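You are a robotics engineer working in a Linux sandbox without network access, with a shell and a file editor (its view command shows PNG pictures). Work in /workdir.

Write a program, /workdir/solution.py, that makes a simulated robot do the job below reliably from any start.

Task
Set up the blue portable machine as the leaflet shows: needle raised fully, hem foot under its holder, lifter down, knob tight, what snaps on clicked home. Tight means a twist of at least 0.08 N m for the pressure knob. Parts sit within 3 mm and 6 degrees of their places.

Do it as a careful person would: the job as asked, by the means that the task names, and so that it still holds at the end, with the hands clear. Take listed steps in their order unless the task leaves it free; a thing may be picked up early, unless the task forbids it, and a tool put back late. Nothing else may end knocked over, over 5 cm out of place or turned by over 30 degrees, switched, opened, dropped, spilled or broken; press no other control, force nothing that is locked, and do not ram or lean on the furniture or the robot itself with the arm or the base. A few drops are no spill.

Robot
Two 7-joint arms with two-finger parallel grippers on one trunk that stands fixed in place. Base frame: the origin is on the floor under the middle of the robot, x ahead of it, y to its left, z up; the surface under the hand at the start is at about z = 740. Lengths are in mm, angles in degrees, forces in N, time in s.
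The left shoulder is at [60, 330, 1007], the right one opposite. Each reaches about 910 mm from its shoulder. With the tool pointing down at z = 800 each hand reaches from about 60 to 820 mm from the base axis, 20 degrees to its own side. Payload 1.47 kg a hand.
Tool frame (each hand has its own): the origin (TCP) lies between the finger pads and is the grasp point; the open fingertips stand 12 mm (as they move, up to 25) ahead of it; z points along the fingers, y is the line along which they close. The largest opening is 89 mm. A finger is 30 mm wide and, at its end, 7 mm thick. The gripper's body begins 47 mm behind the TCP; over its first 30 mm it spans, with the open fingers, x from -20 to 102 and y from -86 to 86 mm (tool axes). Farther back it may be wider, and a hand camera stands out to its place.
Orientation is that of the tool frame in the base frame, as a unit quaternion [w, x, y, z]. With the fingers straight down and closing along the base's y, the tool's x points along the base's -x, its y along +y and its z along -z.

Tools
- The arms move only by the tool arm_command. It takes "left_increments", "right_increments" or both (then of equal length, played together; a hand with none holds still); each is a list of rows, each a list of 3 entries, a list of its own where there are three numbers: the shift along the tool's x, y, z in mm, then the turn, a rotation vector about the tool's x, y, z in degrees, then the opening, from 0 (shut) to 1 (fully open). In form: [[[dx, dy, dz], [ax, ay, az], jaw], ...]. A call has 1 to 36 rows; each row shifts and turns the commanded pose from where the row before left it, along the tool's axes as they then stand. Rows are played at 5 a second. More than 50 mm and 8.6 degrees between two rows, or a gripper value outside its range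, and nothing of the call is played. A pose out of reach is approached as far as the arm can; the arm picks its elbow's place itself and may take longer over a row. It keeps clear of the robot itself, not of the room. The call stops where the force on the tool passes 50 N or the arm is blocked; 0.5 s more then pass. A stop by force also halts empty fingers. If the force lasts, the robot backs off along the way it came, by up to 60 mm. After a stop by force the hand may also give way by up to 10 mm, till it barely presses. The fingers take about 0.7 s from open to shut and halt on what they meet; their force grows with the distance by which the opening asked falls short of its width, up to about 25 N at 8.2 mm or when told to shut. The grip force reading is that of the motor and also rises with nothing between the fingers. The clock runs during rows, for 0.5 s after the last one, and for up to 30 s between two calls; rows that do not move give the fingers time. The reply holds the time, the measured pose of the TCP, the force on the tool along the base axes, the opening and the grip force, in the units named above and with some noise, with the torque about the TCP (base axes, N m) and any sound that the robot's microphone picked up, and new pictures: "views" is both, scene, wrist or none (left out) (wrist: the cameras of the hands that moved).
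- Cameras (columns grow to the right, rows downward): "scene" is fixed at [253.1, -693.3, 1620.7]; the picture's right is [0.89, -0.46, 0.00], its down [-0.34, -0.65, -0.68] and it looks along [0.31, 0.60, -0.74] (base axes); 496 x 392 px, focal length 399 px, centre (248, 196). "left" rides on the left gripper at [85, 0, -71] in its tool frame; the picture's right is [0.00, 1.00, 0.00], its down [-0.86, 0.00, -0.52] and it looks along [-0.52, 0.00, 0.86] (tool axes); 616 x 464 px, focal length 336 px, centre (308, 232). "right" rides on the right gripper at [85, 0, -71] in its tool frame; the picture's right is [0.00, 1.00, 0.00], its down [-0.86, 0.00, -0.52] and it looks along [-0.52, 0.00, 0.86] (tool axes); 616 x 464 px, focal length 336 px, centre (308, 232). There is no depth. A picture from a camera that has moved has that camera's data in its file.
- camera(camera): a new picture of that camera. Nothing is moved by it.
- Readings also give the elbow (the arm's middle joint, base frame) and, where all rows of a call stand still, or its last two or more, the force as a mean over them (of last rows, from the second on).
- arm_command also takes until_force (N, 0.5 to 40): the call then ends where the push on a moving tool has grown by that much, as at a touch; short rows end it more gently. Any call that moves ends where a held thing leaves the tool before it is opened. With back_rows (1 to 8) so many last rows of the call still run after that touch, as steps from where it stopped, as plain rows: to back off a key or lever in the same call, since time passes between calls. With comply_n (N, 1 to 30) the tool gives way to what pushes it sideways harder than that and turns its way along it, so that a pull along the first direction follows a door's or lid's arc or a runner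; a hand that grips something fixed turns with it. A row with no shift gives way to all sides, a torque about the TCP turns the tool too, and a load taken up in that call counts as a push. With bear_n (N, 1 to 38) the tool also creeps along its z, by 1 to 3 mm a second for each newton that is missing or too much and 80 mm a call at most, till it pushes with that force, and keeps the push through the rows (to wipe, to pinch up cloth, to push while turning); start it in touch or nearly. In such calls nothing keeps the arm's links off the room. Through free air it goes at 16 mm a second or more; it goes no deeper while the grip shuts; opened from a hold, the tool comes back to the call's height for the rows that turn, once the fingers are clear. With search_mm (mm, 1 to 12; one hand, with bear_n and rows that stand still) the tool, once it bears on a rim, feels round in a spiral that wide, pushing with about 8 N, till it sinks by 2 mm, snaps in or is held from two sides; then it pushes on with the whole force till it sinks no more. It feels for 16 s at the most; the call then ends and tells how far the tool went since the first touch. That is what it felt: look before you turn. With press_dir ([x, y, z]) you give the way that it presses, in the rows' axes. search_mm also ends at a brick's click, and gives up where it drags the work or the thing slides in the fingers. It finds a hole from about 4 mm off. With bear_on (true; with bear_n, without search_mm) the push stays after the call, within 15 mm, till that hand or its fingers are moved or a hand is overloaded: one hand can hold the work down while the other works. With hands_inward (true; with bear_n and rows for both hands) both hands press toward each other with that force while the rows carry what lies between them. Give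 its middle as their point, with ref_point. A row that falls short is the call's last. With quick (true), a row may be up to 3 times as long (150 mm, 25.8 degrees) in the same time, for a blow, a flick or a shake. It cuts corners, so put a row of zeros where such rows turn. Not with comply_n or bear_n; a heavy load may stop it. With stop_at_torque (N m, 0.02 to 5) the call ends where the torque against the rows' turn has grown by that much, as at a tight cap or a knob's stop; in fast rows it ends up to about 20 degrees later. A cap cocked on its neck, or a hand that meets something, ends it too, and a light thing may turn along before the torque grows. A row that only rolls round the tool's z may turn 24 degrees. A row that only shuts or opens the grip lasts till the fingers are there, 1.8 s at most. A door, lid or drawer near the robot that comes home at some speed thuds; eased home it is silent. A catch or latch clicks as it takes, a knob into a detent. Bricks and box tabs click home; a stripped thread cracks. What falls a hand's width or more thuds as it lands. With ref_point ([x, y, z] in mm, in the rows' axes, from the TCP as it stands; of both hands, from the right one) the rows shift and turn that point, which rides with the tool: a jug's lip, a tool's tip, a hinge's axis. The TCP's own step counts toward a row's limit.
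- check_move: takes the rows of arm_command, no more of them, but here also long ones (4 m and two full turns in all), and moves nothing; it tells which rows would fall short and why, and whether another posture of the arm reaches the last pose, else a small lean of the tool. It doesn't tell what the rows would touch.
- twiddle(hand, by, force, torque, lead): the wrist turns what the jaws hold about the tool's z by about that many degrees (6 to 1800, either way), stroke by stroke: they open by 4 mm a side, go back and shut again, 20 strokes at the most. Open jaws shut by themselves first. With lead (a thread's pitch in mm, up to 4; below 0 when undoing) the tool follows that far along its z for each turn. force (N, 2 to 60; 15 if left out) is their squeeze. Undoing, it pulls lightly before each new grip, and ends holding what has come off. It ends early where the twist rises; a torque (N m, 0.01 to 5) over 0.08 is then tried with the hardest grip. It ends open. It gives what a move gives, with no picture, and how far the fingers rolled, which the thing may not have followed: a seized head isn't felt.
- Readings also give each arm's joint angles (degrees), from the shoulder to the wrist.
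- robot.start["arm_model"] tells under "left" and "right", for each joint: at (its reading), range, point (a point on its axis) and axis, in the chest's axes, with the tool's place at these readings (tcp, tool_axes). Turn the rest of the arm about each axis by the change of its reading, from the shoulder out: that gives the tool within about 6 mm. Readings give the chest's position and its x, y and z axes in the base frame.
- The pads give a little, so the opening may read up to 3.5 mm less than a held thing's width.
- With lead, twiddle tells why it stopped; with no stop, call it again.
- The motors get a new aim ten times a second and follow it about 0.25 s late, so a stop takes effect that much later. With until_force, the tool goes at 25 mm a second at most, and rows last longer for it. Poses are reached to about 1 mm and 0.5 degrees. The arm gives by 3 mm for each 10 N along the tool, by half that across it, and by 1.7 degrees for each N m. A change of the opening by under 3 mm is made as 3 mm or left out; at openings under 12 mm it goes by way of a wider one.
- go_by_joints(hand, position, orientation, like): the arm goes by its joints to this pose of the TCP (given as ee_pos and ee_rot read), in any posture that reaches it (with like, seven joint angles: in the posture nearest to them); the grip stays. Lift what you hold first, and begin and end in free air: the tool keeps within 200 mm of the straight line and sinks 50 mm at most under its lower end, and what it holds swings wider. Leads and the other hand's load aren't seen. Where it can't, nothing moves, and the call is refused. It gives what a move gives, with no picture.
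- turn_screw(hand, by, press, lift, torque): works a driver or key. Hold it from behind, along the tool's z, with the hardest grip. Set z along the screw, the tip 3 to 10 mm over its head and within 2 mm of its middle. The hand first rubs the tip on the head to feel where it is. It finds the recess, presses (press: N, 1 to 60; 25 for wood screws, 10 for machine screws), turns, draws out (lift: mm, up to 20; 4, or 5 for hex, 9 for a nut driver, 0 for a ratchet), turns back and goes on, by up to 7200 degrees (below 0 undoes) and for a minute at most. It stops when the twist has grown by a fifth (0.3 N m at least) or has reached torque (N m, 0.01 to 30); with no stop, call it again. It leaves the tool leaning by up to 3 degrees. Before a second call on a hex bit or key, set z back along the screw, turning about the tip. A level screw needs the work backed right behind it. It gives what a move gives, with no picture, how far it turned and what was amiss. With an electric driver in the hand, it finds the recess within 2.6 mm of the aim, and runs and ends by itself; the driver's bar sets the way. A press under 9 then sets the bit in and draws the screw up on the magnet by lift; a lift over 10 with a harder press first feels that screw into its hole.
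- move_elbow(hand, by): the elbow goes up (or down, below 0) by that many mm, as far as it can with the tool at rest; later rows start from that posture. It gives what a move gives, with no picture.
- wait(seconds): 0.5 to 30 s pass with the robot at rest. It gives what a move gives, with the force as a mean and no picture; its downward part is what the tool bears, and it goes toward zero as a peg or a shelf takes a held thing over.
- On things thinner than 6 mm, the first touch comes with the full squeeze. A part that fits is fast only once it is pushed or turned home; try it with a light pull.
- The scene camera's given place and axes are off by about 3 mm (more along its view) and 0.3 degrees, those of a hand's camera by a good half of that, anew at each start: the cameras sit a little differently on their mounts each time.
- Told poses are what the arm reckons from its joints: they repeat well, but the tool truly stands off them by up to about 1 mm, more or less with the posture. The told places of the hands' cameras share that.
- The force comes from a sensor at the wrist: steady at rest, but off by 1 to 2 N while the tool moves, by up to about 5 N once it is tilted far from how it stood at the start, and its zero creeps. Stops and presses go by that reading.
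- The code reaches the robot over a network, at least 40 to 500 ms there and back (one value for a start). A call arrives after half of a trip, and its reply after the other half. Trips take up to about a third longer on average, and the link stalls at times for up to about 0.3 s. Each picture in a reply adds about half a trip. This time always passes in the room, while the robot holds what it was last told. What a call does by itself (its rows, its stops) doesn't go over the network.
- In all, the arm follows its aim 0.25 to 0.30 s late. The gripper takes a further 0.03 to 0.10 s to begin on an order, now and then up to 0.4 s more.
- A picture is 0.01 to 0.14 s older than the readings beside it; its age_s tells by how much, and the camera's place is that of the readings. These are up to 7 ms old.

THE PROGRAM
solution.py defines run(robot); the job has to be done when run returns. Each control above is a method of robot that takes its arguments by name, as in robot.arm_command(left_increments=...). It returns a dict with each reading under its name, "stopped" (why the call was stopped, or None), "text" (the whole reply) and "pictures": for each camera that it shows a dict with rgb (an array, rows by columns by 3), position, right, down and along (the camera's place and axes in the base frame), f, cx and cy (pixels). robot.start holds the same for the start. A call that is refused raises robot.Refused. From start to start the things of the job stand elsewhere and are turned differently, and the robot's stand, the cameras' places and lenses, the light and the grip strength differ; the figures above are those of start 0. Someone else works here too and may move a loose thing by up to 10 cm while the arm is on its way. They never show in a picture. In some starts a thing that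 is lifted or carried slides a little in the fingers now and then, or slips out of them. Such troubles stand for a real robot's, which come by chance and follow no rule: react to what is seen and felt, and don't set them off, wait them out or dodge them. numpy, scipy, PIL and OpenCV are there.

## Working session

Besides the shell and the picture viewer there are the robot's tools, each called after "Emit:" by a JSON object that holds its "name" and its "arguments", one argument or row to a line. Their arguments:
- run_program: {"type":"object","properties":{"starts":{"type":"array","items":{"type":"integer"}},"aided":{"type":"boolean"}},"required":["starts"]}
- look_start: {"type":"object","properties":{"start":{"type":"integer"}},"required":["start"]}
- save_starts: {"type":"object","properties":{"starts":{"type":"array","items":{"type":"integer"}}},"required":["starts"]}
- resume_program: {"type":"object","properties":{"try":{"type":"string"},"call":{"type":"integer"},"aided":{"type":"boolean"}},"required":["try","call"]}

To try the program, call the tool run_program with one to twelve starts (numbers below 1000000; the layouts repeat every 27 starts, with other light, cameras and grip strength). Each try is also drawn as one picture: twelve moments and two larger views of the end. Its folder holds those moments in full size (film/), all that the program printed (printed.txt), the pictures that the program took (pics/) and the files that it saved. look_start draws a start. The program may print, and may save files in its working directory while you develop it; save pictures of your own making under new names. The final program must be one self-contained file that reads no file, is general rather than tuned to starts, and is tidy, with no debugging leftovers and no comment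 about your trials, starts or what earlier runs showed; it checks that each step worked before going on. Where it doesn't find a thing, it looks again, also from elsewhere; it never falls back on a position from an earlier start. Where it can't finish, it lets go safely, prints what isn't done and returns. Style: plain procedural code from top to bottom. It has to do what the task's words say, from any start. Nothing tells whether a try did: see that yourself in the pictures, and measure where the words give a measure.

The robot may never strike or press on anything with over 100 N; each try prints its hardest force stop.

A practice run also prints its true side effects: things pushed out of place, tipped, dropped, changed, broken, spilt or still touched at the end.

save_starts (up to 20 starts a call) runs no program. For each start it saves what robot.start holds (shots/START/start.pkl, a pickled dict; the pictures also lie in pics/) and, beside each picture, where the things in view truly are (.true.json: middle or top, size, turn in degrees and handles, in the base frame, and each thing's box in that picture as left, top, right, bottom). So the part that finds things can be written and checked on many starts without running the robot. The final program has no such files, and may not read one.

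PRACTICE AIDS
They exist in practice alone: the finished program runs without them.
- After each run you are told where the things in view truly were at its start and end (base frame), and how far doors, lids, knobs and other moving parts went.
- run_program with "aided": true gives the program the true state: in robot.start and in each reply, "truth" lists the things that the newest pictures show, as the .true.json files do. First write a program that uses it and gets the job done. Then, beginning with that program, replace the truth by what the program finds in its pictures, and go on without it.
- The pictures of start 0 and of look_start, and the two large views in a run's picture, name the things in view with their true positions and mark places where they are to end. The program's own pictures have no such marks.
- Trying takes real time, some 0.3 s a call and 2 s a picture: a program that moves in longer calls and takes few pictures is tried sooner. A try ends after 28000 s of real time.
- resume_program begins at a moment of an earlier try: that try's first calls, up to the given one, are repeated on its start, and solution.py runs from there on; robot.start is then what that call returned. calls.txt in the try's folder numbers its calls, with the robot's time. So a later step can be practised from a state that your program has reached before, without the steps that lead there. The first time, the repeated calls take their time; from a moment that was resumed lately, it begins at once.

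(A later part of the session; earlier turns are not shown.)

Emit:
{"name": "run_program", "arguments": {
  "starts": [102,103,104,105,106,107,108,109,110,111,112,113]
}}

```text
start 102: the program ran to its end; ended at 1275 s after 797 calls; force stops 0; side effects: none; picture: runs/067_start102/film.png
truly, at the start (base frame, mm): bobbin case middle [549.0, 283.0, 750.0], turned -88.0 degrees; wound bobbin middle [541.0, 212.0, 750.0], turned -88.0 degrees; bed extension middle [468.0, -54.0, 765.0], turned 156.0 degrees; rolled hem foot middle [474.0, 281.0, 758.0], turned -88.0 degrees; spool felt middle [523.0, -368.0, 754.0], turned -107.0 degrees; cotton reel middle [643.0, -404.0, 765.0], turned -107.0 degrees; spool felt middle [504.0, -430.0, 754.0], turned -107.0 degrees; cotton reel middle [624.0, -466.0, 765.0], turned -107.0 degrees; hook cover middle [667.0, 339.0, 757.0], turned -32.0 degrees; unwound bobbin middle [481.0, 211.0, 750.0], turned -88.0 degrees; pressure knob middle [594.0, 197.0, 752.0], turned -88.0 degrees; spool post middle [700.0, -421.0, 784.0], turned -107.0 degrees; spool cap middle [583.0, -386.0, 751.0], turned -107.0 degrees; spool post middle [686.0, -469.0, 784.0], turned -107.0 degrees; spool cap middle [564.0, -448.0, 751.0], turned -107.0 degrees; balance wheel middle [648.0, -290.0, 926.0], turned to -0.0 degrees (shut 0.0, open 200.0)
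truly, at the end (base frame, mm): bed extension middle [626.0, 55.0, 777.0], turned -90.0 degrees; rolled hem foot middle [639.0, -14.0, 805.0], turned -90.0 degrees; spool felt middle [648.0, -187.0, 995.0], turned -119.0 degrees; cotton reel middle [648.0, -133.0, 1018.0], turned 173.0 degrees; spool felt middle [647.0, -133.0, 995.0], turned -97.0 degrees; cotton reel middle [647.0, -187.0, 1018.0], turned -70.0 degrees; hook cover middle [592.0, -15.0, 804.0], turned -90.0 degrees; unwound bobbin middle [642.0, -235.0, 986.0], turned -133.0 degrees; pressure knob middle [648.0, -11.0, 988.0], turned -102.0 degrees; spool post middle [648.0, -187.0, 1017.0], turned -86.0 degrees; spool cap middle [648.0, -133.0, 1047.0], turned -67.0 degrees; spool post middle [648.0, -133.0, 1017.0], turned -78.0 degrees; spool cap middle [648.0, -187.0, 1047.0], turned -35.0 degrees; balance wheel middle [646.0, -290.0, 926.0], turned to 98.7 degrees (shut 0.0, open 200.0); portable machine middle [625.0, -96.0, 866.0], turned -90.0 degrees; foot lifter middle [626.0, -77.0, 855.0], turned to 49.9 degrees (shut 0.0, open 50.0)
truly, parts that move: balance wheel turns from 0 (shut) to 200 (open) degrees: -0 at the start, -0 to 98.7 on the way, 98.7 at the end; foot lifter turns from 0 (shut) to 50 (open) degrees: 0.1 at the start, 0.1 to 49.9 on the way, 49.9 at the end; needle rod slides from -1 (shut) to 21 (open) mm: -0 at the start, -0 to -0 on the way, -0 at the end; foot holder slides from 0 (shut) to 9 (open) mm: 0 at the start, 0 to 0.1 on the way, 0.1 at the end

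start 103: the program ran to its end; ended at 1223 s after 833 calls; force stops 0; side effects: none; picture: runs/067_start103/film.png
truly, at the start (base frame, mm): bobbin case middle [538.0, 468.0, 750.0], turned -108.0 degrees; wound bobbin middle [507.0, 404.0, 750.0], turned -108.0 degrees; bed extension middle [458.0, 156.0, 765.0], turned 3.0 degrees; rolled hem foot middle [466.0, 492.0, 758.0], turned -108.0 degrees; spool felt middle [482.0, -157.0, 754.0], turned -93.0 degrees; cotton reel middle [607.0, -163.0, 765.0], turned -93.0 degrees; spool felt middle [479.0, -222.0, 754.0], turned -93.0 degrees; cotton reel middle [604.0, -228.0, 765.0], turned -93.0 degrees; hook cover middle [463.0, 289.0, 746.0], turned -56.0 degrees; unwound bobbin middle [450.0, 423.0, 750.0], turned -108.0 degrees; pressure knob middle [551.0, 372.0, 752.0], turned -108.0 degrees; spool post middle [667.0, -167.0, 784.0], turned -93.0 degrees; spool cap middle [544.0, -160.0, 751.0], turned -93.0 degrees; spool post middle [665.0, -216.0, 784.0], turned -93.0 degrees; spool cap middle [541.0, -225.0, 751.0], turned -93.0 degrees; balance wheel middle [648.0, -90.0, 926.0], turned to -0.0 degrees (shut 0.0, open 200.0)
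truly, at the end (base frame, mm): bed extension middle [626.0, 256.0, 777.0], turned -90.0 degrees; rolled hem foot middle [639.0, 187.0, 805.0], turned -89.0 degrees; cotton reel middle [648.0, 67.0, 1018.0], turned -104.0 degrees; cotton reel middle [649.0, 13.0, 1018.0], turned -49.0 degrees; hook cover middle [593.0, 185.0, 804.0], turned -90.0 degrees; unwound bobbin middle [643.0, -35.0, 986.0], turned 156.0 degrees; pressure knob middle [649.0, 189.0, 988.0], turned -152.0 degrees; spool cap middle [649.0, 67.0, 1047.0], turned -40.0 degrees; spool cap middle [649.0, 13.0, 1047.0], turned -41.0 degrees; balance wheel middle [648.0, -89.0, 926.0], turned to 99.5 degrees (shut 0.0, open 200.0); foot lifter middle [627.0, 123.0, 855.0], turned to 50.0 degrees (shut 0.0, open 50.0); foot holder middle [650.0, 185.0, 832.0], slid to 9.0 (shut 0.0, open 9.0); hook parts tray middle [537.0, 431.0, 748.0], turned -108.0 degrees; spool parts tray middle [570.0, -207.0, 748.0], turned -93.0 degrees; portable machine middle [626.0, 104.0, 866.0], turned -90.0 degrees
truly, parts that move: balance wheel turns from 0 (shut) to 200 (open) degrees: -0 at the start, -0 to 99.5 on the way, 99.5 at the end; foot lifter turns from 0 (shut) to 50 (open) degrees: 0.1 at the start, 0.1 to 50 on the way, 50 at the end; needle rod slides from -1 (shut) to 21 (open) mm: -0 at the start, -0 to -0 on the way, -0 at the end; foot holder slides from 0 (shut) to 9 (open) mm: 0.1 at the start, 0.1 to 9 on the way, 9 at the end

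start 104: the program ran to its end; ended at 1509 s after 786 calls; force stops 0; side effects: none; picture: runs/067_start104/film.png
truly, at the start (base frame, mm): bobbin case middle [620.0, 441.0, 750.0], turned -88.0 degrees; wound bobbin middle [613.0, 370.0, 750.0], turned -88.0 degrees; bed extension middle [420.0, 80.0, 765.0], turned -6.0 degrees; rolled hem foot middle [545.0, 439.0, 758.0], turned -88.0 degrees; spool felt middle [385.0, -185.0, 754.0], turned -89.0 degrees; cotton reel middle [510.0, -184.0, 765.0], turned -89.0 degrees; spool felt middle [386.0, -250.0, 754.0], turned -89.0 degrees; cotton reel middle [511.0, -249.0, 765.0], turned -89.0 degrees; hook cover middle [305.0, 153.0, 746.0], turned -13.0 degrees; unwound bobbin middle [553.0, 368.0, 750.0], turned -88.0 degrees; pressure knob middle [665.0, 355.0, 752.0], turned -88.0 degrees; spool post middle [570.0, -183.0, 784.0], turned -89.0 degrees; spool cap middle [447.0, -184.0, 751.0], turned -89.0 degrees; spool post middle [571.0, -233.0, 784.0], turned -89.0 degrees; spool cap middle [448.0, -249.0, 751.0], turned -89.0 degrees; balance wheel middle [648.0, -89.0, 926.0], turned to -0.0 degrees (shut 0.0, open 200.0)
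truly, at the end (base frame, mm): bed extension middle [626.0, 256.0, 777.0], turned -90.0 degrees; rolled hem foot middle [639.0, 186.0, 805.0], turned -90.0 degrees; cotton reel middle [650.0, 67.0, 1018.0], turned -51.0 degrees; cotton reel middle [650.0, 14.0, 1018.0], turned -15.0 degrees; hook cover middle [593.0, 185.0, 804.0], turned -90.0 degrees; unwound bobbin middle [643.0, -35.0, 986.0], turned -101.0 degrees; pressure knob middle [649.0, 189.0, 988.0], turned -74.0 degrees; spool cap middle [649.0, 67.0, 1047.0], turned -60.0 degrees; spool cap middle [649.0, 13.0, 1047.0], turned -105.0 degrees; balance wheel middle [648.0, -89.0, 926.0], turned to 99.8 degrees (shut 0.0, open 200.0); foot lifter middle [627.0, 124.0, 855.0], turned to 50.0 degrees (shut 0.0, open 50.0); foot holder middle [650.0, 186.0, 832.0], slid to 9.0 (shut 0.0, open 9.0); spool parts tray middle [476.0, -230.0, 748.0], turned -90.0 degrees; portable machine middle [626.0, 104.0, 866.0], turned -90.0 degrees; hook parts tray middle [632.0, 406.0, 748.0], turned -88.0 degrees
truly, parts that move: balance wheel turns from 0 (shut) to 200 (open) degrees: -0 at the start, -0 to 99.8 on the way, 99.8 at the end; foot lifter turns from 0 (shut) to 50 (open) degrees: 0.1 at the start, 0.1 to 50 on the way, 50 at the end; needle rod slides from -1 (shut) to 21 (open) mm: -0 at the start, -0 to -0 on the way, -0 at the end; foot holder slides from 0 (shut) to 9 (open) mm: 0.1 at the start, 0.1 to 9 on the way, 9 at the end

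start 105: the program ran to its end; ended at 1470 s after 833 calls; force stops 0; side effects: none; picture: runs/067_start105/film.png
truly, at the start (base frame, mm): bobbin case middle [556.0, 311.0, 750.0], turned -70.0 degrees; wound bobbin middle [571.0, 242.0, 750.0], turned -70.0 degrees; bed extension middle [456.0, -165.0, 765.0], turned 64.0 degrees; rolled hem foot middle [484.0, 286.0, 758.0], turned -70.0 degrees; spool felt middle [631.0, -349.0, 754.0], turned -110.0 degrees; cotton reel middle [749.0, -392.0, 765.0], turned -110.0 degrees; spool felt middle [609.0, -410.0, 754.0], turned -110.0 degrees; cotton reel middle [727.0, -453.0, 765.0], turned -110.0 degrees; hook cover middle [851.0, 73.0, 746.0], turned 135.0 degrees; unwound bobbin middle [514.0, 222.0, 750.0], turned -70.0 degrees; pressure knob middle [625.0, 244.0, 752.0], turned -70.0 degrees; spool post middle [805.0, -412.0, 784.0], turned -110.0 degrees; spool cap middle [689.0, -370.0, 751.0], turned -110.0 degrees; spool post middle [788.0, -459.0, 784.0], turned -110.0 degrees; spool cap middle [667.0, -431.0, 751.0], turned -110.0 degrees; foot lifter middle [661.0, -26.0, 890.0], turned to 0.1 degrees (shut 0.0, open 50.0)
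truly, at the end (base frame, mm): bed extension middle [676.0, 106.0, 777.0], turned -90.0 degrees; rolled hem foot middle [690.0, 36.0, 805.0], turned -90.0 degrees; cotton reel middle [700.0, -83.0, 1019.0], turned 165.0 degrees; cotton reel middle [700.0, -136.0, 1019.0], turned -76.0 degrees; hook cover middle [643.0, 35.0, 804.0], turned -90.0 degrees; unwound bobbin middle [694.0, -185.0, 986.0], turned -65.0 degrees; pressure knob middle [699.0, 39.0, 988.0], turned -40.0 degrees; spool cap middle [700.0, -137.0, 1048.0], turned -71.0 degrees; spool cap middle [700.0, -83.0, 1047.0], turned -81.0 degrees; balance wheel middle [699.0, -239.0, 926.0], turned to 102.2 degrees (shut 0.0, open 200.0); hook parts tray middle [577.0, 282.0, 748.0], turned -70.0 degrees; portable machine middle [676.0, -46.0, 866.0], turned -90.0 degrees
truly, parts that move: foot lifter turns from 0 (shut) to 50 (open) degrees: 0.1 at the start, 0.1 to 50 on the way, 50 at the end; balance wheel turns from 0 (shut) to 200 (open) degrees: -0 at the start, -0 to 102.2 on the way, 102.2 at the end; needle rod slides from -1 (shut) to 21 (open) mm: -0 at the start, -0 to -0 on the way, -0 at the end; foot holder slides from 0 (shut) to 9 (open) mm: 0 at the start, 0 to 9 on the way, 9 at the end

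start 106: the program ran to its end; ended at 1196 s after 794 calls; force stops 0; side effects: none; picture: runs/067_start106/film.png
truly, at the start (base frame, mm): bobbin case middle [664.0, 293.0, 750.0], turned -88.0 degrees; wound bobbin middle [657.0, 223.0, 750.0], turned -88.0 degrees; bed extension middle [456.0, -28.0, 765.0], turned 32.0 degrees; rolled hem foot middle [589.0, 291.0, 758.0], turned -88.0 degrees; spool felt middle [528.0, -323.0, 754.0], turned -110.0 degrees; cotton reel middle [646.0, -366.0, 765.0], turned -110.0 degrees; spool felt middle [506.0, -384.0, 754.0], turned -110.0 degrees; cotton reel middle [623.0, -427.0, 765.0], turned -110.0 degrees; hook cover middle [438.0, 178.0, 746.0], turned 91.0 degrees; unwound bobbin middle [597.0, 220.0, 750.0], turned -88.0 degrees; pressure knob middle [710.0, 208.0, 752.0], turned -88.0 degrees; spool post middle [702.0, -387.0, 784.0], turned -110.0 degrees; spool cap middle [587.0, -345.0, 751.0], turned -110.0 degrees; spool post middle [685.0, -434.0, 784.0], turned -110.0 degrees; spool cap middle [564.0, -406.0, 751.0], turned -110.0 degrees; foot lifter middle [661.0, -26.0, 890.0], turned to 0.1 degrees (shut 0.0, open 50.0)
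truly, at the end (base frame, mm): bed extension middle [676.0, 106.0, 777.0], turned -90.0 degrees; rolled hem foot middle [689.0, 36.0, 805.0], turned -90.0 degrees; spool felt middle [699.0, -82.0, 995.0], turned -151.0 degrees; cotton reel middle [700.0, -82.0, 1019.0], turned -84.0 degrees; spool felt middle [700.0, -137.0, 995.0], turned -111.0 degrees; cotton reel middle [700.0, -136.0, 1018.0], turned -64.0 degrees; hook cover middle [643.0, 35.0, 804.0], turned -90.0 degrees; unwound bobbin middle [694.0, -185.0, 986.0], turned -101.0 degrees; pressure knob middle [699.0, 39.0, 988.0], turned -87.0 degrees; spool post middle [700.0, -137.0, 1017.0], turned -98.0 degrees; spool cap middle [700.0, -83.0, 1047.0], turned -73.0 degrees; spool post middle [699.0, -83.0, 1018.0], turned -82.0 degrees; spool cap middle [700.0, -137.0, 1047.0], turned -136.0 degrees; balance wheel middle [699.0, -239.0, 926.0], turned to 101.4 degrees (shut 0.0, open 200.0); spool parts tray middle [597.0, -396.0, 748.0], turned -110.0 degrees; portable machine middle [676.0, -46.0, 866.0], turned -90.0 degrees
truly, parts that move: foot lifter turns from 0 (shut) to 50 (open) degrees: 0.1 at the start, 0.1 to 49.9 on the way, 49.9 at the end; balance wheel turns from 0 (shut) to 200 (open) degrees: -0 at the start, -0 to 101.5 on the way, 101.4 at the end; needle rod slides from -1 (shut) to 21 (open) mm: -0 at the start, -0 to -0 on the way, -0 at the end; foot holder slides from 0 (shut) to 9 (open) mm: 0.1 at the start, 0.1 to 0.1 on the way, 0.1 at the end

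start 107: the program ran to its end; ended at 1189 s after 780 calls; force stops 0; side effects: none; picture: runs/067_start107/film.png
truly, at the start (base frame, mm): bobbin case middle [600.0, 410.0, 750.0], turned -89.0 degrees; wound bobbin middle [591.0, 340.0, 750.0], turned -89.0 degrees; bed extension middle [454.0, 103.0, 765.0], turned -63.0 degrees; rolled hem foot middle [524.0, 410.0, 758.0], turned -89.0 degrees; spool felt middle [394.0, -190.0, 754.0], turned -90.0 degrees; cotton reel middle [519.0, -189.0, 765.0], turned -90.0 degrees; spool felt middle [394.0, -255.0, 754.0], turned -90.0 degrees; cotton reel middle [519.0, -254.0, 765.0], turned -90.0 degrees; hook cover middle [358.0, 294.0, 746.0], turned 73.0 degrees; unwound bobbin middle [531.0, 339.0, 750.0], turned -89.0 degrees; pressure knob middle [643.0, 324.0, 752.0], turned -89.0 degrees; spool post middle [579.0, -189.0, 784.0], turned -90.0 degrees; spool cap middle [456.0, -189.0, 751.0], turned -90.0 degrees; spool post middle [579.0, -239.0, 784.0], turned -90.0 degrees; spool cap middle [456.0, -254.0, 751.0], turned -90.0 degrees; balance wheel middle [648.0, -139.0, 926.0], turned to -0.0 degrees (shut 0.0, open 200.0)
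truly, at the end (base frame, mm): bed extension middle [625.0, 207.0, 777.0], turned -90.0 degrees; rolled hem foot middle [639.0, 137.0, 805.0], turned -90.0 degrees; cotton reel middle [649.0, 18.0, 1018.0], turned -119.0 degrees; cotton reel middle [648.0, -35.0, 1018.0], turned -103.0 degrees; hook cover middle [592.0, 136.0, 804.0], turned -90.0 degrees; unwound bobbin middle [643.0, -84.0, 986.0], turned -145.0 degrees; pressure knob middle [648.0, 140.0, 988.0], turned -96.0 degrees; spool cap middle [649.0, 18.0, 1047.0], turned -84.0 degrees; spool cap middle [649.0, -36.0, 1047.0], turned -118.0 degrees; balance wheel middle [648.0, -139.0, 926.0], turned to 100.1 degrees (shut 0.0, open 200.0); spool parts tray middle [484.0, -234.0, 748.0], turned -90.0 degrees; foot holder middle [649.0, 136.0, 832.0], slid to 9.0 (shut 0.0, open 9.0); foot lifter middle [627.0, 74.0, 855.0], turned to 50.0 degrees (shut 0.0, open 50.0); hook parts tray middle [610.0, 376.0, 748.0], turned -89.0 degrees
truly, parts that move: balance wheel turns from 0 (shut) to 200 (open) degrees: -0 at the start, -0 to 100.2 on the way, 100.1 at the end; foot lifter turns from 0 (shut) to 50 (open) degrees: 0.1 at the start, 0.1 to 50 on the way, 50 at the end; needle rod slides from -1 (shut) to 21 (open) mm: -0 at the start, -0 to -0 on the way, -0 at the end; foot holder slides from 0 (shut) to 9 (open) mm: 0.1 at the start, 0.1 to 9 on the way, 9 at the end

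start 108: the program ran to its end; ended at 1257 s after 781 calls; force stops 0; side effects: none; picture: runs/067_start108/film.png
truly, at the start (base frame, mm): bobbin case middle [637.0, 330.0, 750.0], turned -69.0 degrees; wound bobbin middle [652.0, 260.0, 750.0], turned -69.0 degrees; bed extension middle [412.0, -81.0, 765.0], turned 164.0 degrees; rolled hem foot middle [566.0, 304.0, 758.0], turned -69.0 degrees; spool felt middle [559.0, -401.0, 754.0], turned -67.0 degrees; cotton reel middle [675.0, -353.0, 765.0], turned -67.0 degrees; spool felt middle [584.0, -461.0, 754.0], turned -67.0 degrees; cotton reel middle [700.0, -413.0, 765.0], turned -67.0 degrees; hook cover middle [853.0, 69.0, 746.0], turned -155.0 degrees; unwound bobbin middle [596.0, 239.0, 750.0], turned -69.0 degrees; pressure knob middle [707.0, 263.0, 752.0], turned -69.0 degrees; spool post middle [730.0, -330.0, 784.0], turned -67.0 degrees; spool cap middle [616.0, -377.0, 751.0], turned -67.0 degrees; spool post middle [749.0, -376.0, 784.0], turned -67.0 degrees; spool cap middle [641.0, -437.0, 751.0], turned -67.0 degrees; foot lifter middle [661.0, -26.0, 890.0], turned to 0.1 degrees (shut 0.0, open 50.0)
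truly, at the end (base frame, mm): bed extension middle [676.0, 106.0, 777.0], turned -90.0 degrees; rolled hem foot middle [689.0, 36.0, 805.0], turned -89.0 degrees; spool felt middle [700.0, -137.0, 995.0], turned -53.0 degrees; cotton reel middle [699.0, -82.0, 1018.0], turned -75.0 degrees; spool felt middle [698.0, -83.0, 995.0], turned -47.0 degrees; cotton reel middle [699.0, -136.0, 1018.0], turned -24.0 degrees; hook cover middle [643.0, 35.0, 804.0], turned -90.0 degrees; unwound bobbin middle [693.0, -185.0, 986.0], turned -80.0 degrees; pressure knob middle [699.0, 39.0, 988.0], turned -59.0 degrees; spool post middle [699.0, -83.0, 1017.0], turned -62.0 degrees; spool cap middle [699.0, -137.0, 1047.0], turned -27.0 degrees; spool post middle [699.0, -137.0, 1017.0], turned -87.0 degrees; spool cap middle [699.0, -83.0, 1047.0], turned -36.0 degrees; balance wheel middle [698.0, -239.0, 926.0], turned to 99.6 degrees (shut 0.0, open 200.0); portable machine middle [676.0, -46.0, 866.0], turned -90.0 degrees; hook parts tray middle [659.0, 300.0, 748.0], turned -69.0 degrees
truly, parts that move: foot lifter turns from 0 (shut) to 50 (open) degrees: 0.1 at the start, 0.1 to 49.9 on the way, 49.9 at the end; balance wheel turns from 0 (shut) to 200 (open) degrees: -0 at the start, -0 to 99.6 on the way, 99.6 at the end; needle rod slides from -1 (shut) to 21 (open) mm: -0 at the start, -0 to -0 on the way, -0 at the end; foot holder slides from 0 (shut) to 9 (open) mm: 0 at the start, 0 to 0.1 on the way, 0.1 at the end

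start 109: the program ran to its end; ended at 1323 s after 836 calls; force stops 0; side effects: none; picture: runs/067_start109/film.png
truly, at the start (base frame, mm): bobbin case middle [570.0, 381.0, 750.0], turned -111.0 degrees; wound bobbin middle [535.0, 320.0, 750.0], turned -111.0 degrees; bed extension middle [405.0, 31.0, 765.0], turned -92.0 degrees; rolled hem foot middle [500.0, 410.0, 758.0], turned -111.0 degrees; spool felt middle [578.0, -271.0, 754.0], turned -107.0 degrees; cotton reel middle [698.0, -307.0, 765.0], turned -107.0 degrees; spool felt middle [559.0, -333.0, 754.0], turned -107.0 degrees; cotton reel middle [679.0, -369.0, 765.0], turned -107.0 degrees; hook cover middle [623.0, 439.0, 753.0], turned -96.0 degrees; unwound bobbin middle [479.0, 341.0, 750.0], turned -111.0 degrees; pressure knob middle [578.0, 285.0, 752.0], turned -111.0 degrees; spool cap middle [637.0, -289.0, 751.0], turned -107.0 degrees; spool post middle [741.0, -372.0, 784.0], turned -107.0 degrees; spool cap middle [619.0, -351.0, 751.0], turned -107.0 degrees; brass bush middle [505.0, -677.0, 749.0], turned -90.0 degrees; brass bush middle [505.0, -735.0, 749.0], turned -90.0 degrees
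truly, at the end (base frame, mm): bed extension middle [624.0, 155.0, 777.0], turned -90.0 degrees; rolled hem foot middle [637.0, 85.0, 805.0], turned -90.0 degrees; spool felt middle [648.0, -87.0, 995.0], turned -122.0 degrees; cotton reel middle [648.0, -34.0, 1018.0], turned -99.0 degrees; cotton reel middle [648.0, -88.0, 1018.0], turned -87.0 degrees; hook cover middle [591.0, 84.0, 804.0], turned -90.0 degrees; unwound bobbin middle [641.0, -136.0, 986.0], turned -150.0 degrees; pressure knob middle [647.0, 88.0, 988.0], turned -154.0 degrees; spool cap middle [647.0, -34.0, 1047.0], turned -83.0 degrees; spool cap middle [647.0, -88.0, 1047.0], turned -84.0 degrees; balance wheel middle [647.0, -190.0, 926.0], turned to 98.9 degrees (shut 0.0, open 200.0); hook parts tray middle [567.0, 345.0, 748.0], turned -111.0 degrees; foot holder middle [648.0, 85.0, 832.0], slid to 9.0 (shut 0.0, open 9.0); spool parts tray middle [651.0, -340.0, 748.0], turned -107.0 degrees; foot lifter middle [625.0, 22.0, 855.0], turned to 49.9 degrees (shut 0.0, open 50.0); portable machine middle [624.0, 3.0, 866.0], turned -90.0 degrees
truly, parts that move: balance wheel turns from 0 (shut) to 200 (open) degrees: -0 at the start, -0 to 98.9 on the way, 98.9 at the end; foot lifter turns from 0 (shut) to 50 (open) degrees: 0.1 at the start, 0.1 to 49.9 on the way, 49.9 at the end; needle rod slides from -1 (shut) to 21 (open) mm: -0 at the start, -0 to -0 on the way, -0 at the end; foot holder slides from 0 (shut) to 9 (open) mm: 0 at the start, 0 to 9 on the way, 9 at the end
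A view is left out: stopped (left hand): the held thing left the tool; the commanded pose is now the measured one

start 110: the program ran to its end; ended at 1255 s after 820 calls; force stops 0; side effects: none; picture: runs/067_start110/film.png
truly, at the start (base frame, mm): bobbin case middle [539.0, 267.0, 750.0], turned -56.0 degrees; wound bobbin middle [569.0, 203.0, 750.0], turned -56.0 degrees; bed extension middle [396.0, -153.0, 765.0], turned 109.0 degrees; rolled hem foot middle [475.0, 225.0, 758.0], turned -56.0 degrees; spool felt middle [529.0, -337.0, 754.0], turned -94.0 degrees; cotton reel middle [654.0, -346.0, 765.0], turned -94.0 degrees; spool felt middle [525.0, -402.0, 754.0], turned -94.0 degrees; cotton reel middle [649.0, -411.0, 765.0], turned -94.0 degrees; hook cover middle [421.0, 286.0, 752.0], turned 68.0 degrees; unwound bobbin middle [520.0, 169.0, 750.0], turned -56.0 degrees; pressure knob middle [622.0, 218.0, 752.0], turned -56.0 degrees; spool post middle [714.0, -350.0, 784.0], turned -94.0 degrees; spool cap middle [591.0, -341.0, 751.0], turned -94.0 degrees; spool post middle [710.0, -400.0, 784.0], turned -94.0 degrees; spool cap middle [587.0, -406.0, 751.0], turned -94.0 degrees; foot lifter middle [611.0, -77.0, 890.0], turned to 0.1 degrees (shut 0.0, open 50.0)
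truly, at the end (base frame, mm): bed extension middle [626.0, 56.0, 777.0], turned -90.0 degrees; rolled hem foot middle [639.0, -14.0, 805.0], turned -90.0 degrees; spool felt middle [648.0, -187.0, 995.0], turned -109.0 degrees; cotton reel middle [649.0, -134.0, 1018.0], turned -120.0 degrees; spool felt middle [648.0, -133.0, 995.0], turned -67.0 degrees; cotton reel middle [649.0, -187.0, 1018.0], turned -63.0 degrees; hook cover middle [593.0, -15.0, 804.0], turned -90.0 degrees; unwound bobbin middle [643.0, -235.0, 986.0], turned -97.0 degrees; pressure knob middle [649.0, -11.0, 988.0], turned -72.0 degrees; spool post middle [649.0, -187.0, 1017.0], turned -98.0 degrees; spool cap middle [649.0, -187.0, 1047.0], turned -94.0 degrees; spool post middle [649.0, -133.0, 1017.0], turned -110.0 degrees; spool cap middle [649.0, -133.0, 1047.0], turned -53.0 degrees; balance wheel middle [648.0, -290.0, 926.0], turned to 98.9 degrees (shut 0.0, open 200.0); portable machine middle [626.0, -96.0, 866.0], turned -90.0 degrees; foot lifter middle [627.0, -77.0, 855.0], turned to 49.9 degrees (shut 0.0, open 50.0)
truly, parts that move: foot lifter turns from 0 (shut) to 50 (open) degrees: 0.1 at the start, 0.1 to 49.9 on the way, 49.9 at the end; balance wheel turns from 0 (shut) to 200 (open) degrees: -0 at the start, -0 to 98.9 on the way, 98.9 at the end; foot holder slides from 0 (shut) to 9 (open) mm: 0 at the start, 0 to 0.1 on the way, 0.1 at the end; needle rod slides from -1 (shut) to 21 (open) mm: -0 at the start, -0 to -0 on the way, -0 at the end

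start 111: the program ran to its end; ended at 1613 s after 910 calls; force stops 0; side effects: none; picture: runs/067_start111/film.png
truly, at the start (base frame, mm): bobbin case middle [602.0, 412.0, 750.0], turned -100.0 degrees; wound bobbin middle [580.0, 345.0, 750.0], turned -100.0 degrees; bed extension middle [522.0, 60.0, 765.0], turned -179.0 degrees; rolled hem foot middle [528.0, 426.0, 758.0], turned -100.0 degrees; spool felt middle [464.0, -245.0, 754.0], turned -73.0 degrees; cotton reel middle [583.0, -209.0, 765.0], turned -73.0 degrees; spool felt middle [482.0, -308.0, 754.0], turned -73.0 degrees; cotton reel middle [602.0, -272.0, 765.0], turned -73.0 degrees; hook cover middle [845.0, 75.0, 746.0], turned -141.0 degrees; unwound bobbin middle [521.0, 355.0, 750.0], turned -100.0 degrees; pressure knob middle [628.0, 319.0, 752.0], turned -100.0 degrees; spool post middle [641.0, -192.0, 784.0], turned -73.0 degrees; spool cap middle [523.0, -228.0, 751.0], turned -73.0 degrees; spool post middle [655.0, -240.0, 784.0], turned -73.0 degrees; spool cap middle [542.0, -290.0, 751.0], turned -73.0 degrees
truly, at the end (base frame, mm): bed extension middle [676.0, 206.0, 777.0], turned -90.0 degrees; rolled hem foot middle [689.0, 136.0, 805.0], turned -92.0 degrees; spool felt middle [699.0, 17.0, 995.0], turned -63.0 degrees; cotton reel middle [700.0, 17.0, 1018.0], turned -82.0 degrees; cotton reel middle [699.0, -36.0, 1018.0], turned -71.0 degrees; hook cover middle [643.0, 135.0, 804.0], turned -90.0 degrees; pressure knob middle [699.0, 139.0, 988.0], turned -86.0 degrees; spool cap middle [699.0, -37.0, 1047.0], turned -31.0 degrees; spool cap middle [699.0, 17.0, 1047.0], turned -80.0 degrees; balance wheel middle [699.0, -139.0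, 926.0], turned to 99.4 degrees (shut 0.0, open 200.0); spool parts tray middle [562.0, -263.0, 748.0], turned -73.0 degrees; hook parts tray middle [606.0, 376.0, 748.0], turned -100.0 degrees; foot holder middle [700.0, 135.0, 832.0], slid to 9.0 (shut 0.0, open 9.0); foot lifter middle [677.0, 73.0, 855.0], turned to 49.9 degrees (shut 0.0, open 50.0)
truly, parts that move: foot lifter turns from 0 (shut) to 50 (open) degrees: 0.1 at the start, 0.1 to 49.9 on the way, 49.9 at the end; balance wheel turns from 0 (shut) to 200 (open) degrees: -0 at the start, -0 to 99.4 on the way, 99.4 at the end; needle rod slides from -1 (shut) to 21 (open) mm: -0 at the start, -0 to -0 on the way, -0 at the end; foot holder slides from 0 (shut) to 9 (open) mm: 0 at the start, 0 to 9 on the way, 9 at the end
Trying again: the bobbin case does not stay where it was seen
Trying again: the bobbin case is not where it was seen
Trying again: the hook cover cannot be gripped as it has to be

start 112: the program ran to its end; ended at 1253 s after 789 calls; force stops 0; side effects: none; picture: runs/067_start112/film.png
truly, at the start (base frame, mm): bobbin case middle [595.0, 290.0, 750.0], turned -90.0 degrees; wound bobbin middle [585.0, 220.0, 750.0], turned -90.0 degrees; bed extension middle [432.0, 64.0, 765.0], turned 171.0 degrees; rolled hem foot middle [519.0, 291.0, 758.0], turned -90.0 degrees; spool felt middle [510.0, -363.0, 754.0], turned -99.0 degrees; cotton reel middle [634.0, -383.0, 765.0], turned -99.0 degrees; spool felt middle [500.0, -427.0, 754.0], turned -99.0 degrees; cotton reel middle [624.0, -447.0, 765.0], turned -99.0 degrees; hook cover middle [317.0, 171.0, 746.0], turned 162.0 degrees; unwound bobbin middle [525.0, 220.0, 750.0], turned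 -90.0 degrees; pressure knob middle [637.0, 203.0, 752.0], turned -90.0 degrees; spool post middle [693.0, -392.0, 784.0], turned -99.0 degrees; spool cap middle [572.0, -373.0, 751.0], turned -99.0 degrees; spool post middle [685.0, -442.0, 784.0], turned -99.0 degrees; spool cap middle [561.0, -437.0, 751.0], turned -99.0 degrees; balance wheel middle [648.0, -239.0, 926.0], turned to -0.0 degrees (shut 0.0, open 200.0)
truly, at the end (base frame, mm): bed extension middle [626.0, 106.0, 777.0], turned -90.0 degrees; rolled hem foot middle [639.0, 36.0, 805.0], turned -91.0 degrees; spool felt middle [648.0, -137.0, 995.0], turned -123.0 degrees; cotton reel middle [648.0, -83.0, 1018.0], turned -96.0 degrees; spool felt middle [647.0, -83.0, 995.0], turned -44.0 degrees; cotton reel middle [647.0, -137.0, 1018.0], turned -60.0 degrees; hook cover middle [592.0, 35.0, 804.0], turned -90.0 degrees; unwound bobbin middle [642.0, -185.0, 986.0], turned -148.0 degrees; pressure knob middle [648.0, 39.0, 988.0], turned -74.0 degrees; spool post middle [648.0, -137.0, 1017.0], turned -76.0 degrees; spool cap middle [648.0, -83.0, 1047.0], turned -44.0 degrees; spool post middle [648.0, -83.0, 1017.0], turned -66.0 degrees; spool cap middle [648.0, -137.0, 1047.0], turned -39.0 degrees; balance wheel middle [647.0, -239.0, 926.0], turned to 101.3 degrees (shut 0.0, open 200.0); portable machine middle [625.0, -46.0, 866.0], turned -90.0 degrees; hook parts tray middle [605.0, 255.0, 748.0], turned -90.0 degrees
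truly, parts that move: balance wheel turns from 0 (shut) to 200 (open) degrees: -0 at the start, -0 to 101.4 on the way, 101.3 at the end; foot lifter turns from 0 (shut) to 50 (open) degrees: 0.1 at the start, 0.1 to 49.9 on the way, 49.9 at the end; needle rod slides from -1 (shut) to 21 (open) mm: -0 at the start, -0 to -0 on the way, -0 at the end; foot holder slides from 0 (shut) to 9 (open) mm: 0 at the start, 0 to 9 on the way, 9 at the end

start 113: the program ran to its end; ended at 1362 s after 828 calls; force stops 0; side effects: none; picture: runs/067_start113/film.png
truly, at the start (base frame, mm): bobbin case middle [595.0, 240.0, 750.0], turned -90.0 degrees; wound bobbin middle [585.0, 170.0, 750.0], turned -90.0 degrees; bed extension middle [807.0, -261.0, 765.0], turned 73.0 degrees; rolled hem foot middle [519.0, 241.0, 758.0], turned -90.0 degrees; spool felt middle [457.0, -457.0, 754.0], turned -65.0 degrees; cotton reel middle [570.0, -405.0, 765.0], turned -65.0 degrees; spool felt middle [484.0, -516.0, 754.0], turned -65.0 degrees; cotton reel middle [597.0, -464.0, 765.0], turned -65.0 degrees; hook cover middle [479.0, 357.0, 746.0], turned 36.0 degrees; unwound bobbin middle [525.0, 170.0, 750.0], turned -90.0 degrees; pressure knob middle [637.0, 153.0, 752.0], turned -90.0 degrees; spool post middle [625.0, -380.0, 784.0], turned -65.0 degrees; spool cap middle [513.0, -431.0, 751.0], turned -65.0 degrees; spool post middle [646.0, -425.0, 784.0], turned -65.0 degrees; spool cap middle [540.0, -490.0, 751.0], turned -65.0 degrees; balance wheel middle [648.0, -289.0, 926.0], turned to -0.0 degrees (shut 0.0, open 200.0)
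truly, at the end (base frame, mm): bed extension middle [626.0, 56.0, 777.0], turned -90.0 degrees; rolled hem foot middle [639.0, -14.0, 805.0], turned -90.0 degrees; spool felt middle [649.0, -133.0, 995.0], turned -34.0 degrees; cotton reel middle [649.0, -132.0, 1018.0], turned -53.0 degrees; spool felt middle [649.0, -187.0, 995.0], turned -58.0 degrees; cotton reel middle [648.0, -187.0, 1018.0], turned -45.0 degrees; hook cover middle [593.0, -15.0, 804.0], turned -90.0 degrees; unwound bobbin middle [642.0, -235.0, 986.0], turned -133.0 degrees; pressure knob middle [649.0, -11.0, 988.0], turned -73.0 degrees; spool post middle [648.0, -187.0, 1017.0], turned -86.0 degrees; spool cap middle [648.0, -187.0, 1047.0], turned 8.0 degrees; spool post middle [649.0, -133.0, 1017.0], turned -72.0 degrees; spool cap middle [649.0, -133.0, 1047.0], turned 1.0 degrees; balance wheel middle [647.0, -289.0, 926.0], turned to 98.1 degrees (shut 0.0, open 200.0); portable machine middle [626.0, -96.0, 866.0], turned -90.0 degrees; foot lifter middle [627.0, -77.0, 855.0], turned to 49.9 degrees (shut 0.0, open 50.0)
truly, parts that move: balance wheel turns from 0 (shut) to 200 (open) degrees: -0 at the start, -0 to 98.2 on the way, 98.1 at the end; foot lifter turns from 0 (shut) to 50 (open) degrees: 0.1 at the start, 0.1 to 49.9 on the way, 49.9 at the end; foot holder slides from 0 (shut) to 9 (open) mm: 0 at the start, 0 to 0.1 on the way, 0.1 at the end; needle rod slides from -1 (shut) to 21 (open) mm: -0 at the start, -0 to -0 on the way, -0 at the end
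Trying again: the bobbin case does not stay where it was seen
Trying again: the bobbin case is not where it was seen
```

```bash
cd /workdir && cmp solution.py tmp/final_b.py && echo same && wc -l solution.py && grep -n "open(\|np.load\|pickle\|imwrite\|truth" solution.py | head; ls runs | grep '^067'; ls runs/067_start109; for s in 109 111 113; do echo "== $s"; cat runs/067_start$s/printed.txt | tail -40; done
```

```text
same
2088 solution.py
1022:def in_the_open(pic, deck=0):
1036:    pic, found, kept = in_the_open(pic, deck), [], []
1067:    shape, pics, floor = PARTS[kind], [in_the_open(pic, deck) for pic in pics], TABLE + deck
1339:    if fit_part([in_the_open(second, deck)], PARTS[kind], Q, [0.1] * 6, (1.5,))[1] < 0.3:
1415:    pics = [in_the_open(pic) for pic in pics if pic]
067_start102
067_start103
067_start104
067_start105
067_start106
067_start107
067_start108
067_start109
067_start110
067_start111
067_start112
067_start113
calls.txt
film
film.png
pics
printed.txt
solution.py
== 109
A view is left out: stopped (left hand): the held thing left the tool; the commanded pose is now the measured one
== 111
Trying again: the bobbin case does not stay where it was seen
Trying again: the bobbin case is not where it was seen
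Trying again: the hook cover cannot be gripped as it has to be
== 113
Trying again: the bobbin case does not stay where it was seen
Trying again: the bobbin case is not where it was seen
```

View /workdir/runs/067_start109/film.png

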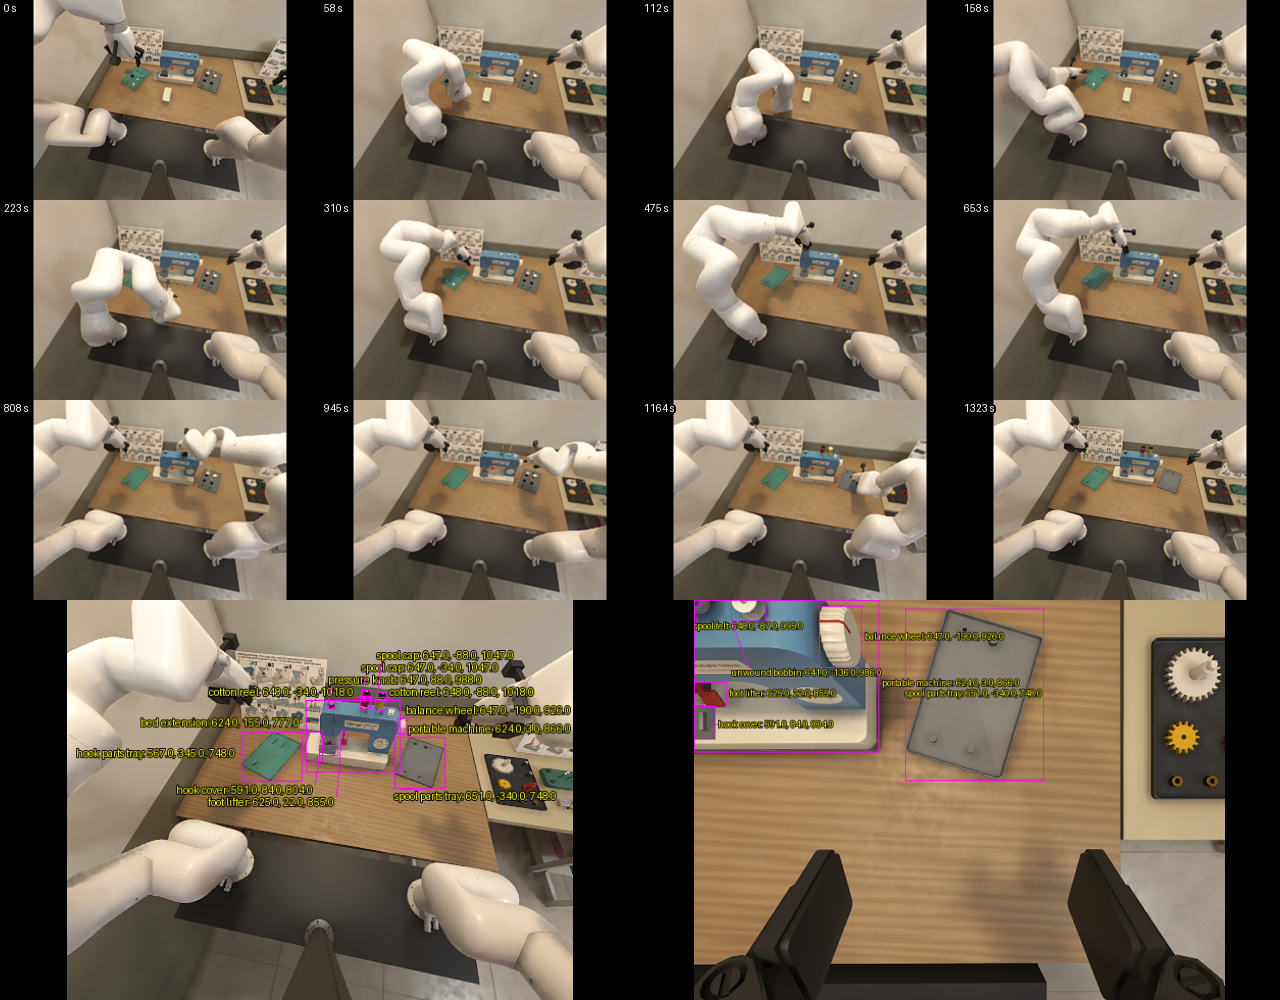

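View /workdir/runs/067_start111/film.png

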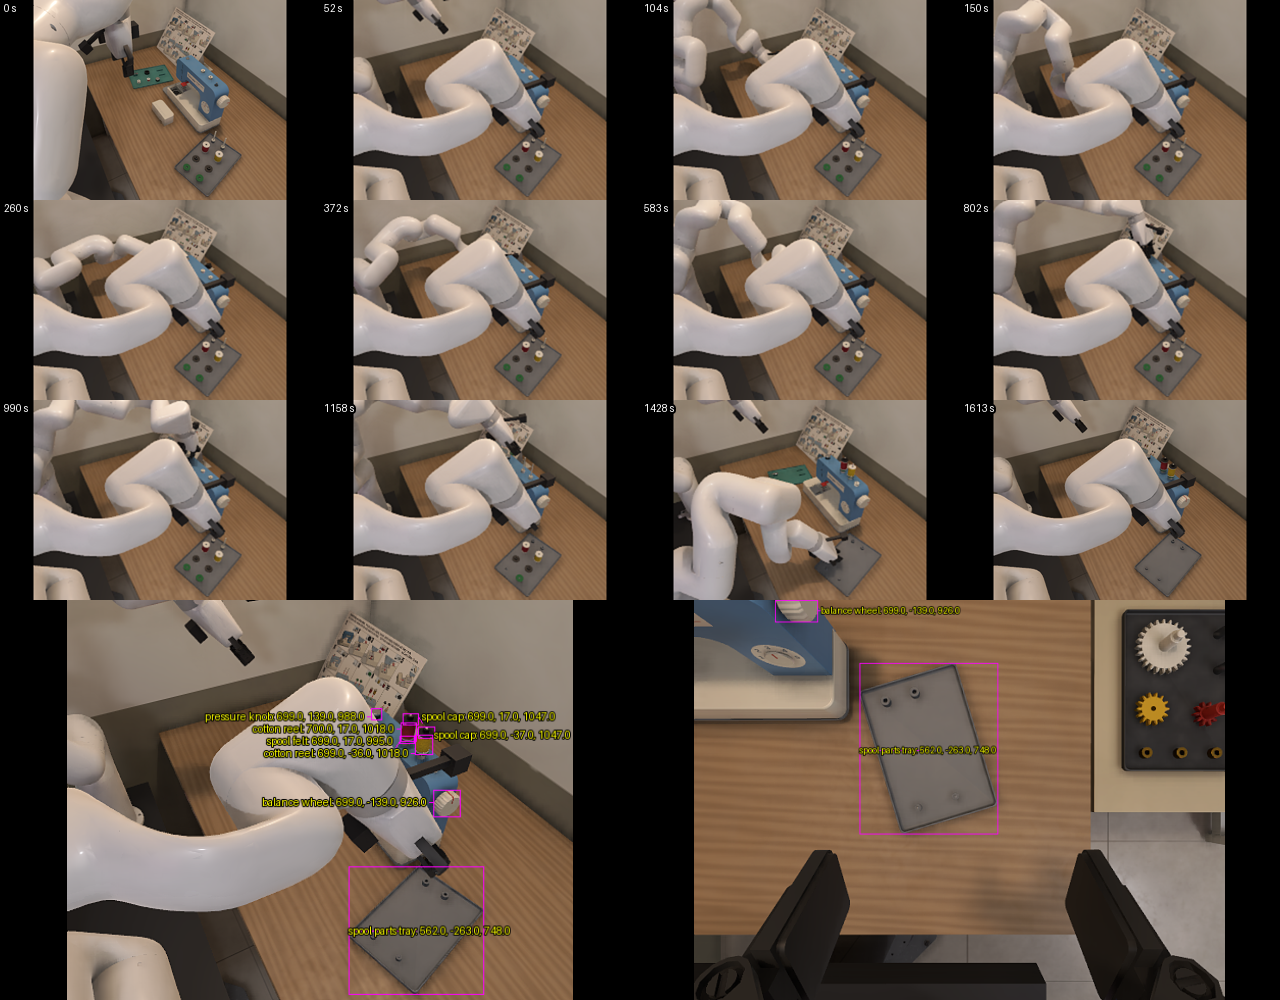

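```bash
cd /workdir && grep -n -i "left the tool\|thud" runs/067_start1*/calls.txt | cut -c1-300 | head -20; wc -l runs/067_start109/calls.txt; head -5 runs/067_start109/calls.txt | cut -c1-300
```

```text
824 runs/067_start109/calls.txt
1 3.5 s go_by_joints
2 4.4 s arm_command
3 5.3 s arm_command
4 5.5 s camera
5 9.4 s go_by_joints
```

```bash
cd /workdir && grep -n "A view is left out" -B28 -A8 solution.py; awk 'NF>4' runs/067_start109/calls.txt | head -20; ls runs/067_start109/pics | head -80 | tr '\n' ' '
```

```text
1172-        rest = pose((440, 0.95 * SHOULDER[hand][1], 1130), aim(0, 31))
1173-        S[hand]['rest'] = best_posture(hand, [rest], obstacles())[0]
1174-        park(hand)
1175-        calibrate(hand)
1176-        park(hand)
1177-
1178-
1179-def find_machine():
1180-    """Look down on the table till the machine's top shows whole; gives that picture."""
1181-    for y in (30, 250, -250):
1182-        target = vec(590, y, TABLE)
1183-        for distance in (500, 540, 470):
1184-            pic = look_at(target, distance)
1185-            middle, M = machine_in(pic)
1186-            if M is not None:
1187-                S.update(machine=M, room=pose(M[:3, 3]) if S['room'] is None else S['room'])
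1188-                return pic
1189-            if middle is None:
1190-                break
1191-            target = vec(middle[0] - 30, middle[1], TABLE)
1192-    raise Trouble('the blue machine is not to be seen')
1193-
1194-
1195-def glance(target, distance, leans, kinds, reach, deck):
1196-    """Note the loose things of these kinds within reach of a target; gives the picture, or None if there is no way to take it."""
1197-    try:
1198-        pic = look_at(target, distance, leans)
1199-    except Trouble as trouble:
1200:        print('A view is left out:', trouble)
1201-        return None
1202-    notice(pic, kinds, target, reach, deck)
1203-    return pic
1204-
1205-
1206-def survey(x, y, distance, deck=0, kinds=PARTS):
1207-    """Look for loose things around a point of the machine's frame."""
1208-    leans = (52, 60) if deck == BED else (40, 31, 48) if x > 150 else (31, 40)
000_left.json 000_left.png 000_right.json 000_right.png 000_scene.json 000_scene.png 005_left.json 005_left.png 010_right.json 010_right.png 013_right.json 013_right.png 018_left.json 018_left.png 023_right.json 023_right.png 028_left.json 028_left.png 032_left.json 032_left.png 036_left.json 036_left.png 049_left.json 049_left.png 053_left.json 053_left.png 073_left.json 073_left.png 079_left.json 079_left.png 083_left.json 083_left.png 086_left.json 086_left.png 097_left.json 097_left.png 100_left.json 100_left.png 113_left.json 113_left.png 120_left.json 120_left.png 123_left.json 123_left.png 144_left.json 144_left.png 147_left.json 147_left.png 159_left.json 159_left.png 168_left.json 168_left.png 172_left.json 172_left.png 176_left.json 176_left.png 191_left.json 191_left.png 196_right.json 196_right.png 199_right.json 199_right.png 214_right.json 214_right.png 218_right.json 218_right.png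 228_right.json 228_right.png 242_right.json 242_right.png 250_left.json 250_left.png 253_left.json 253_left.png 273_left.json 273_left.png 276_left.json 276_left.png 294_left.json 294_left.png 
```

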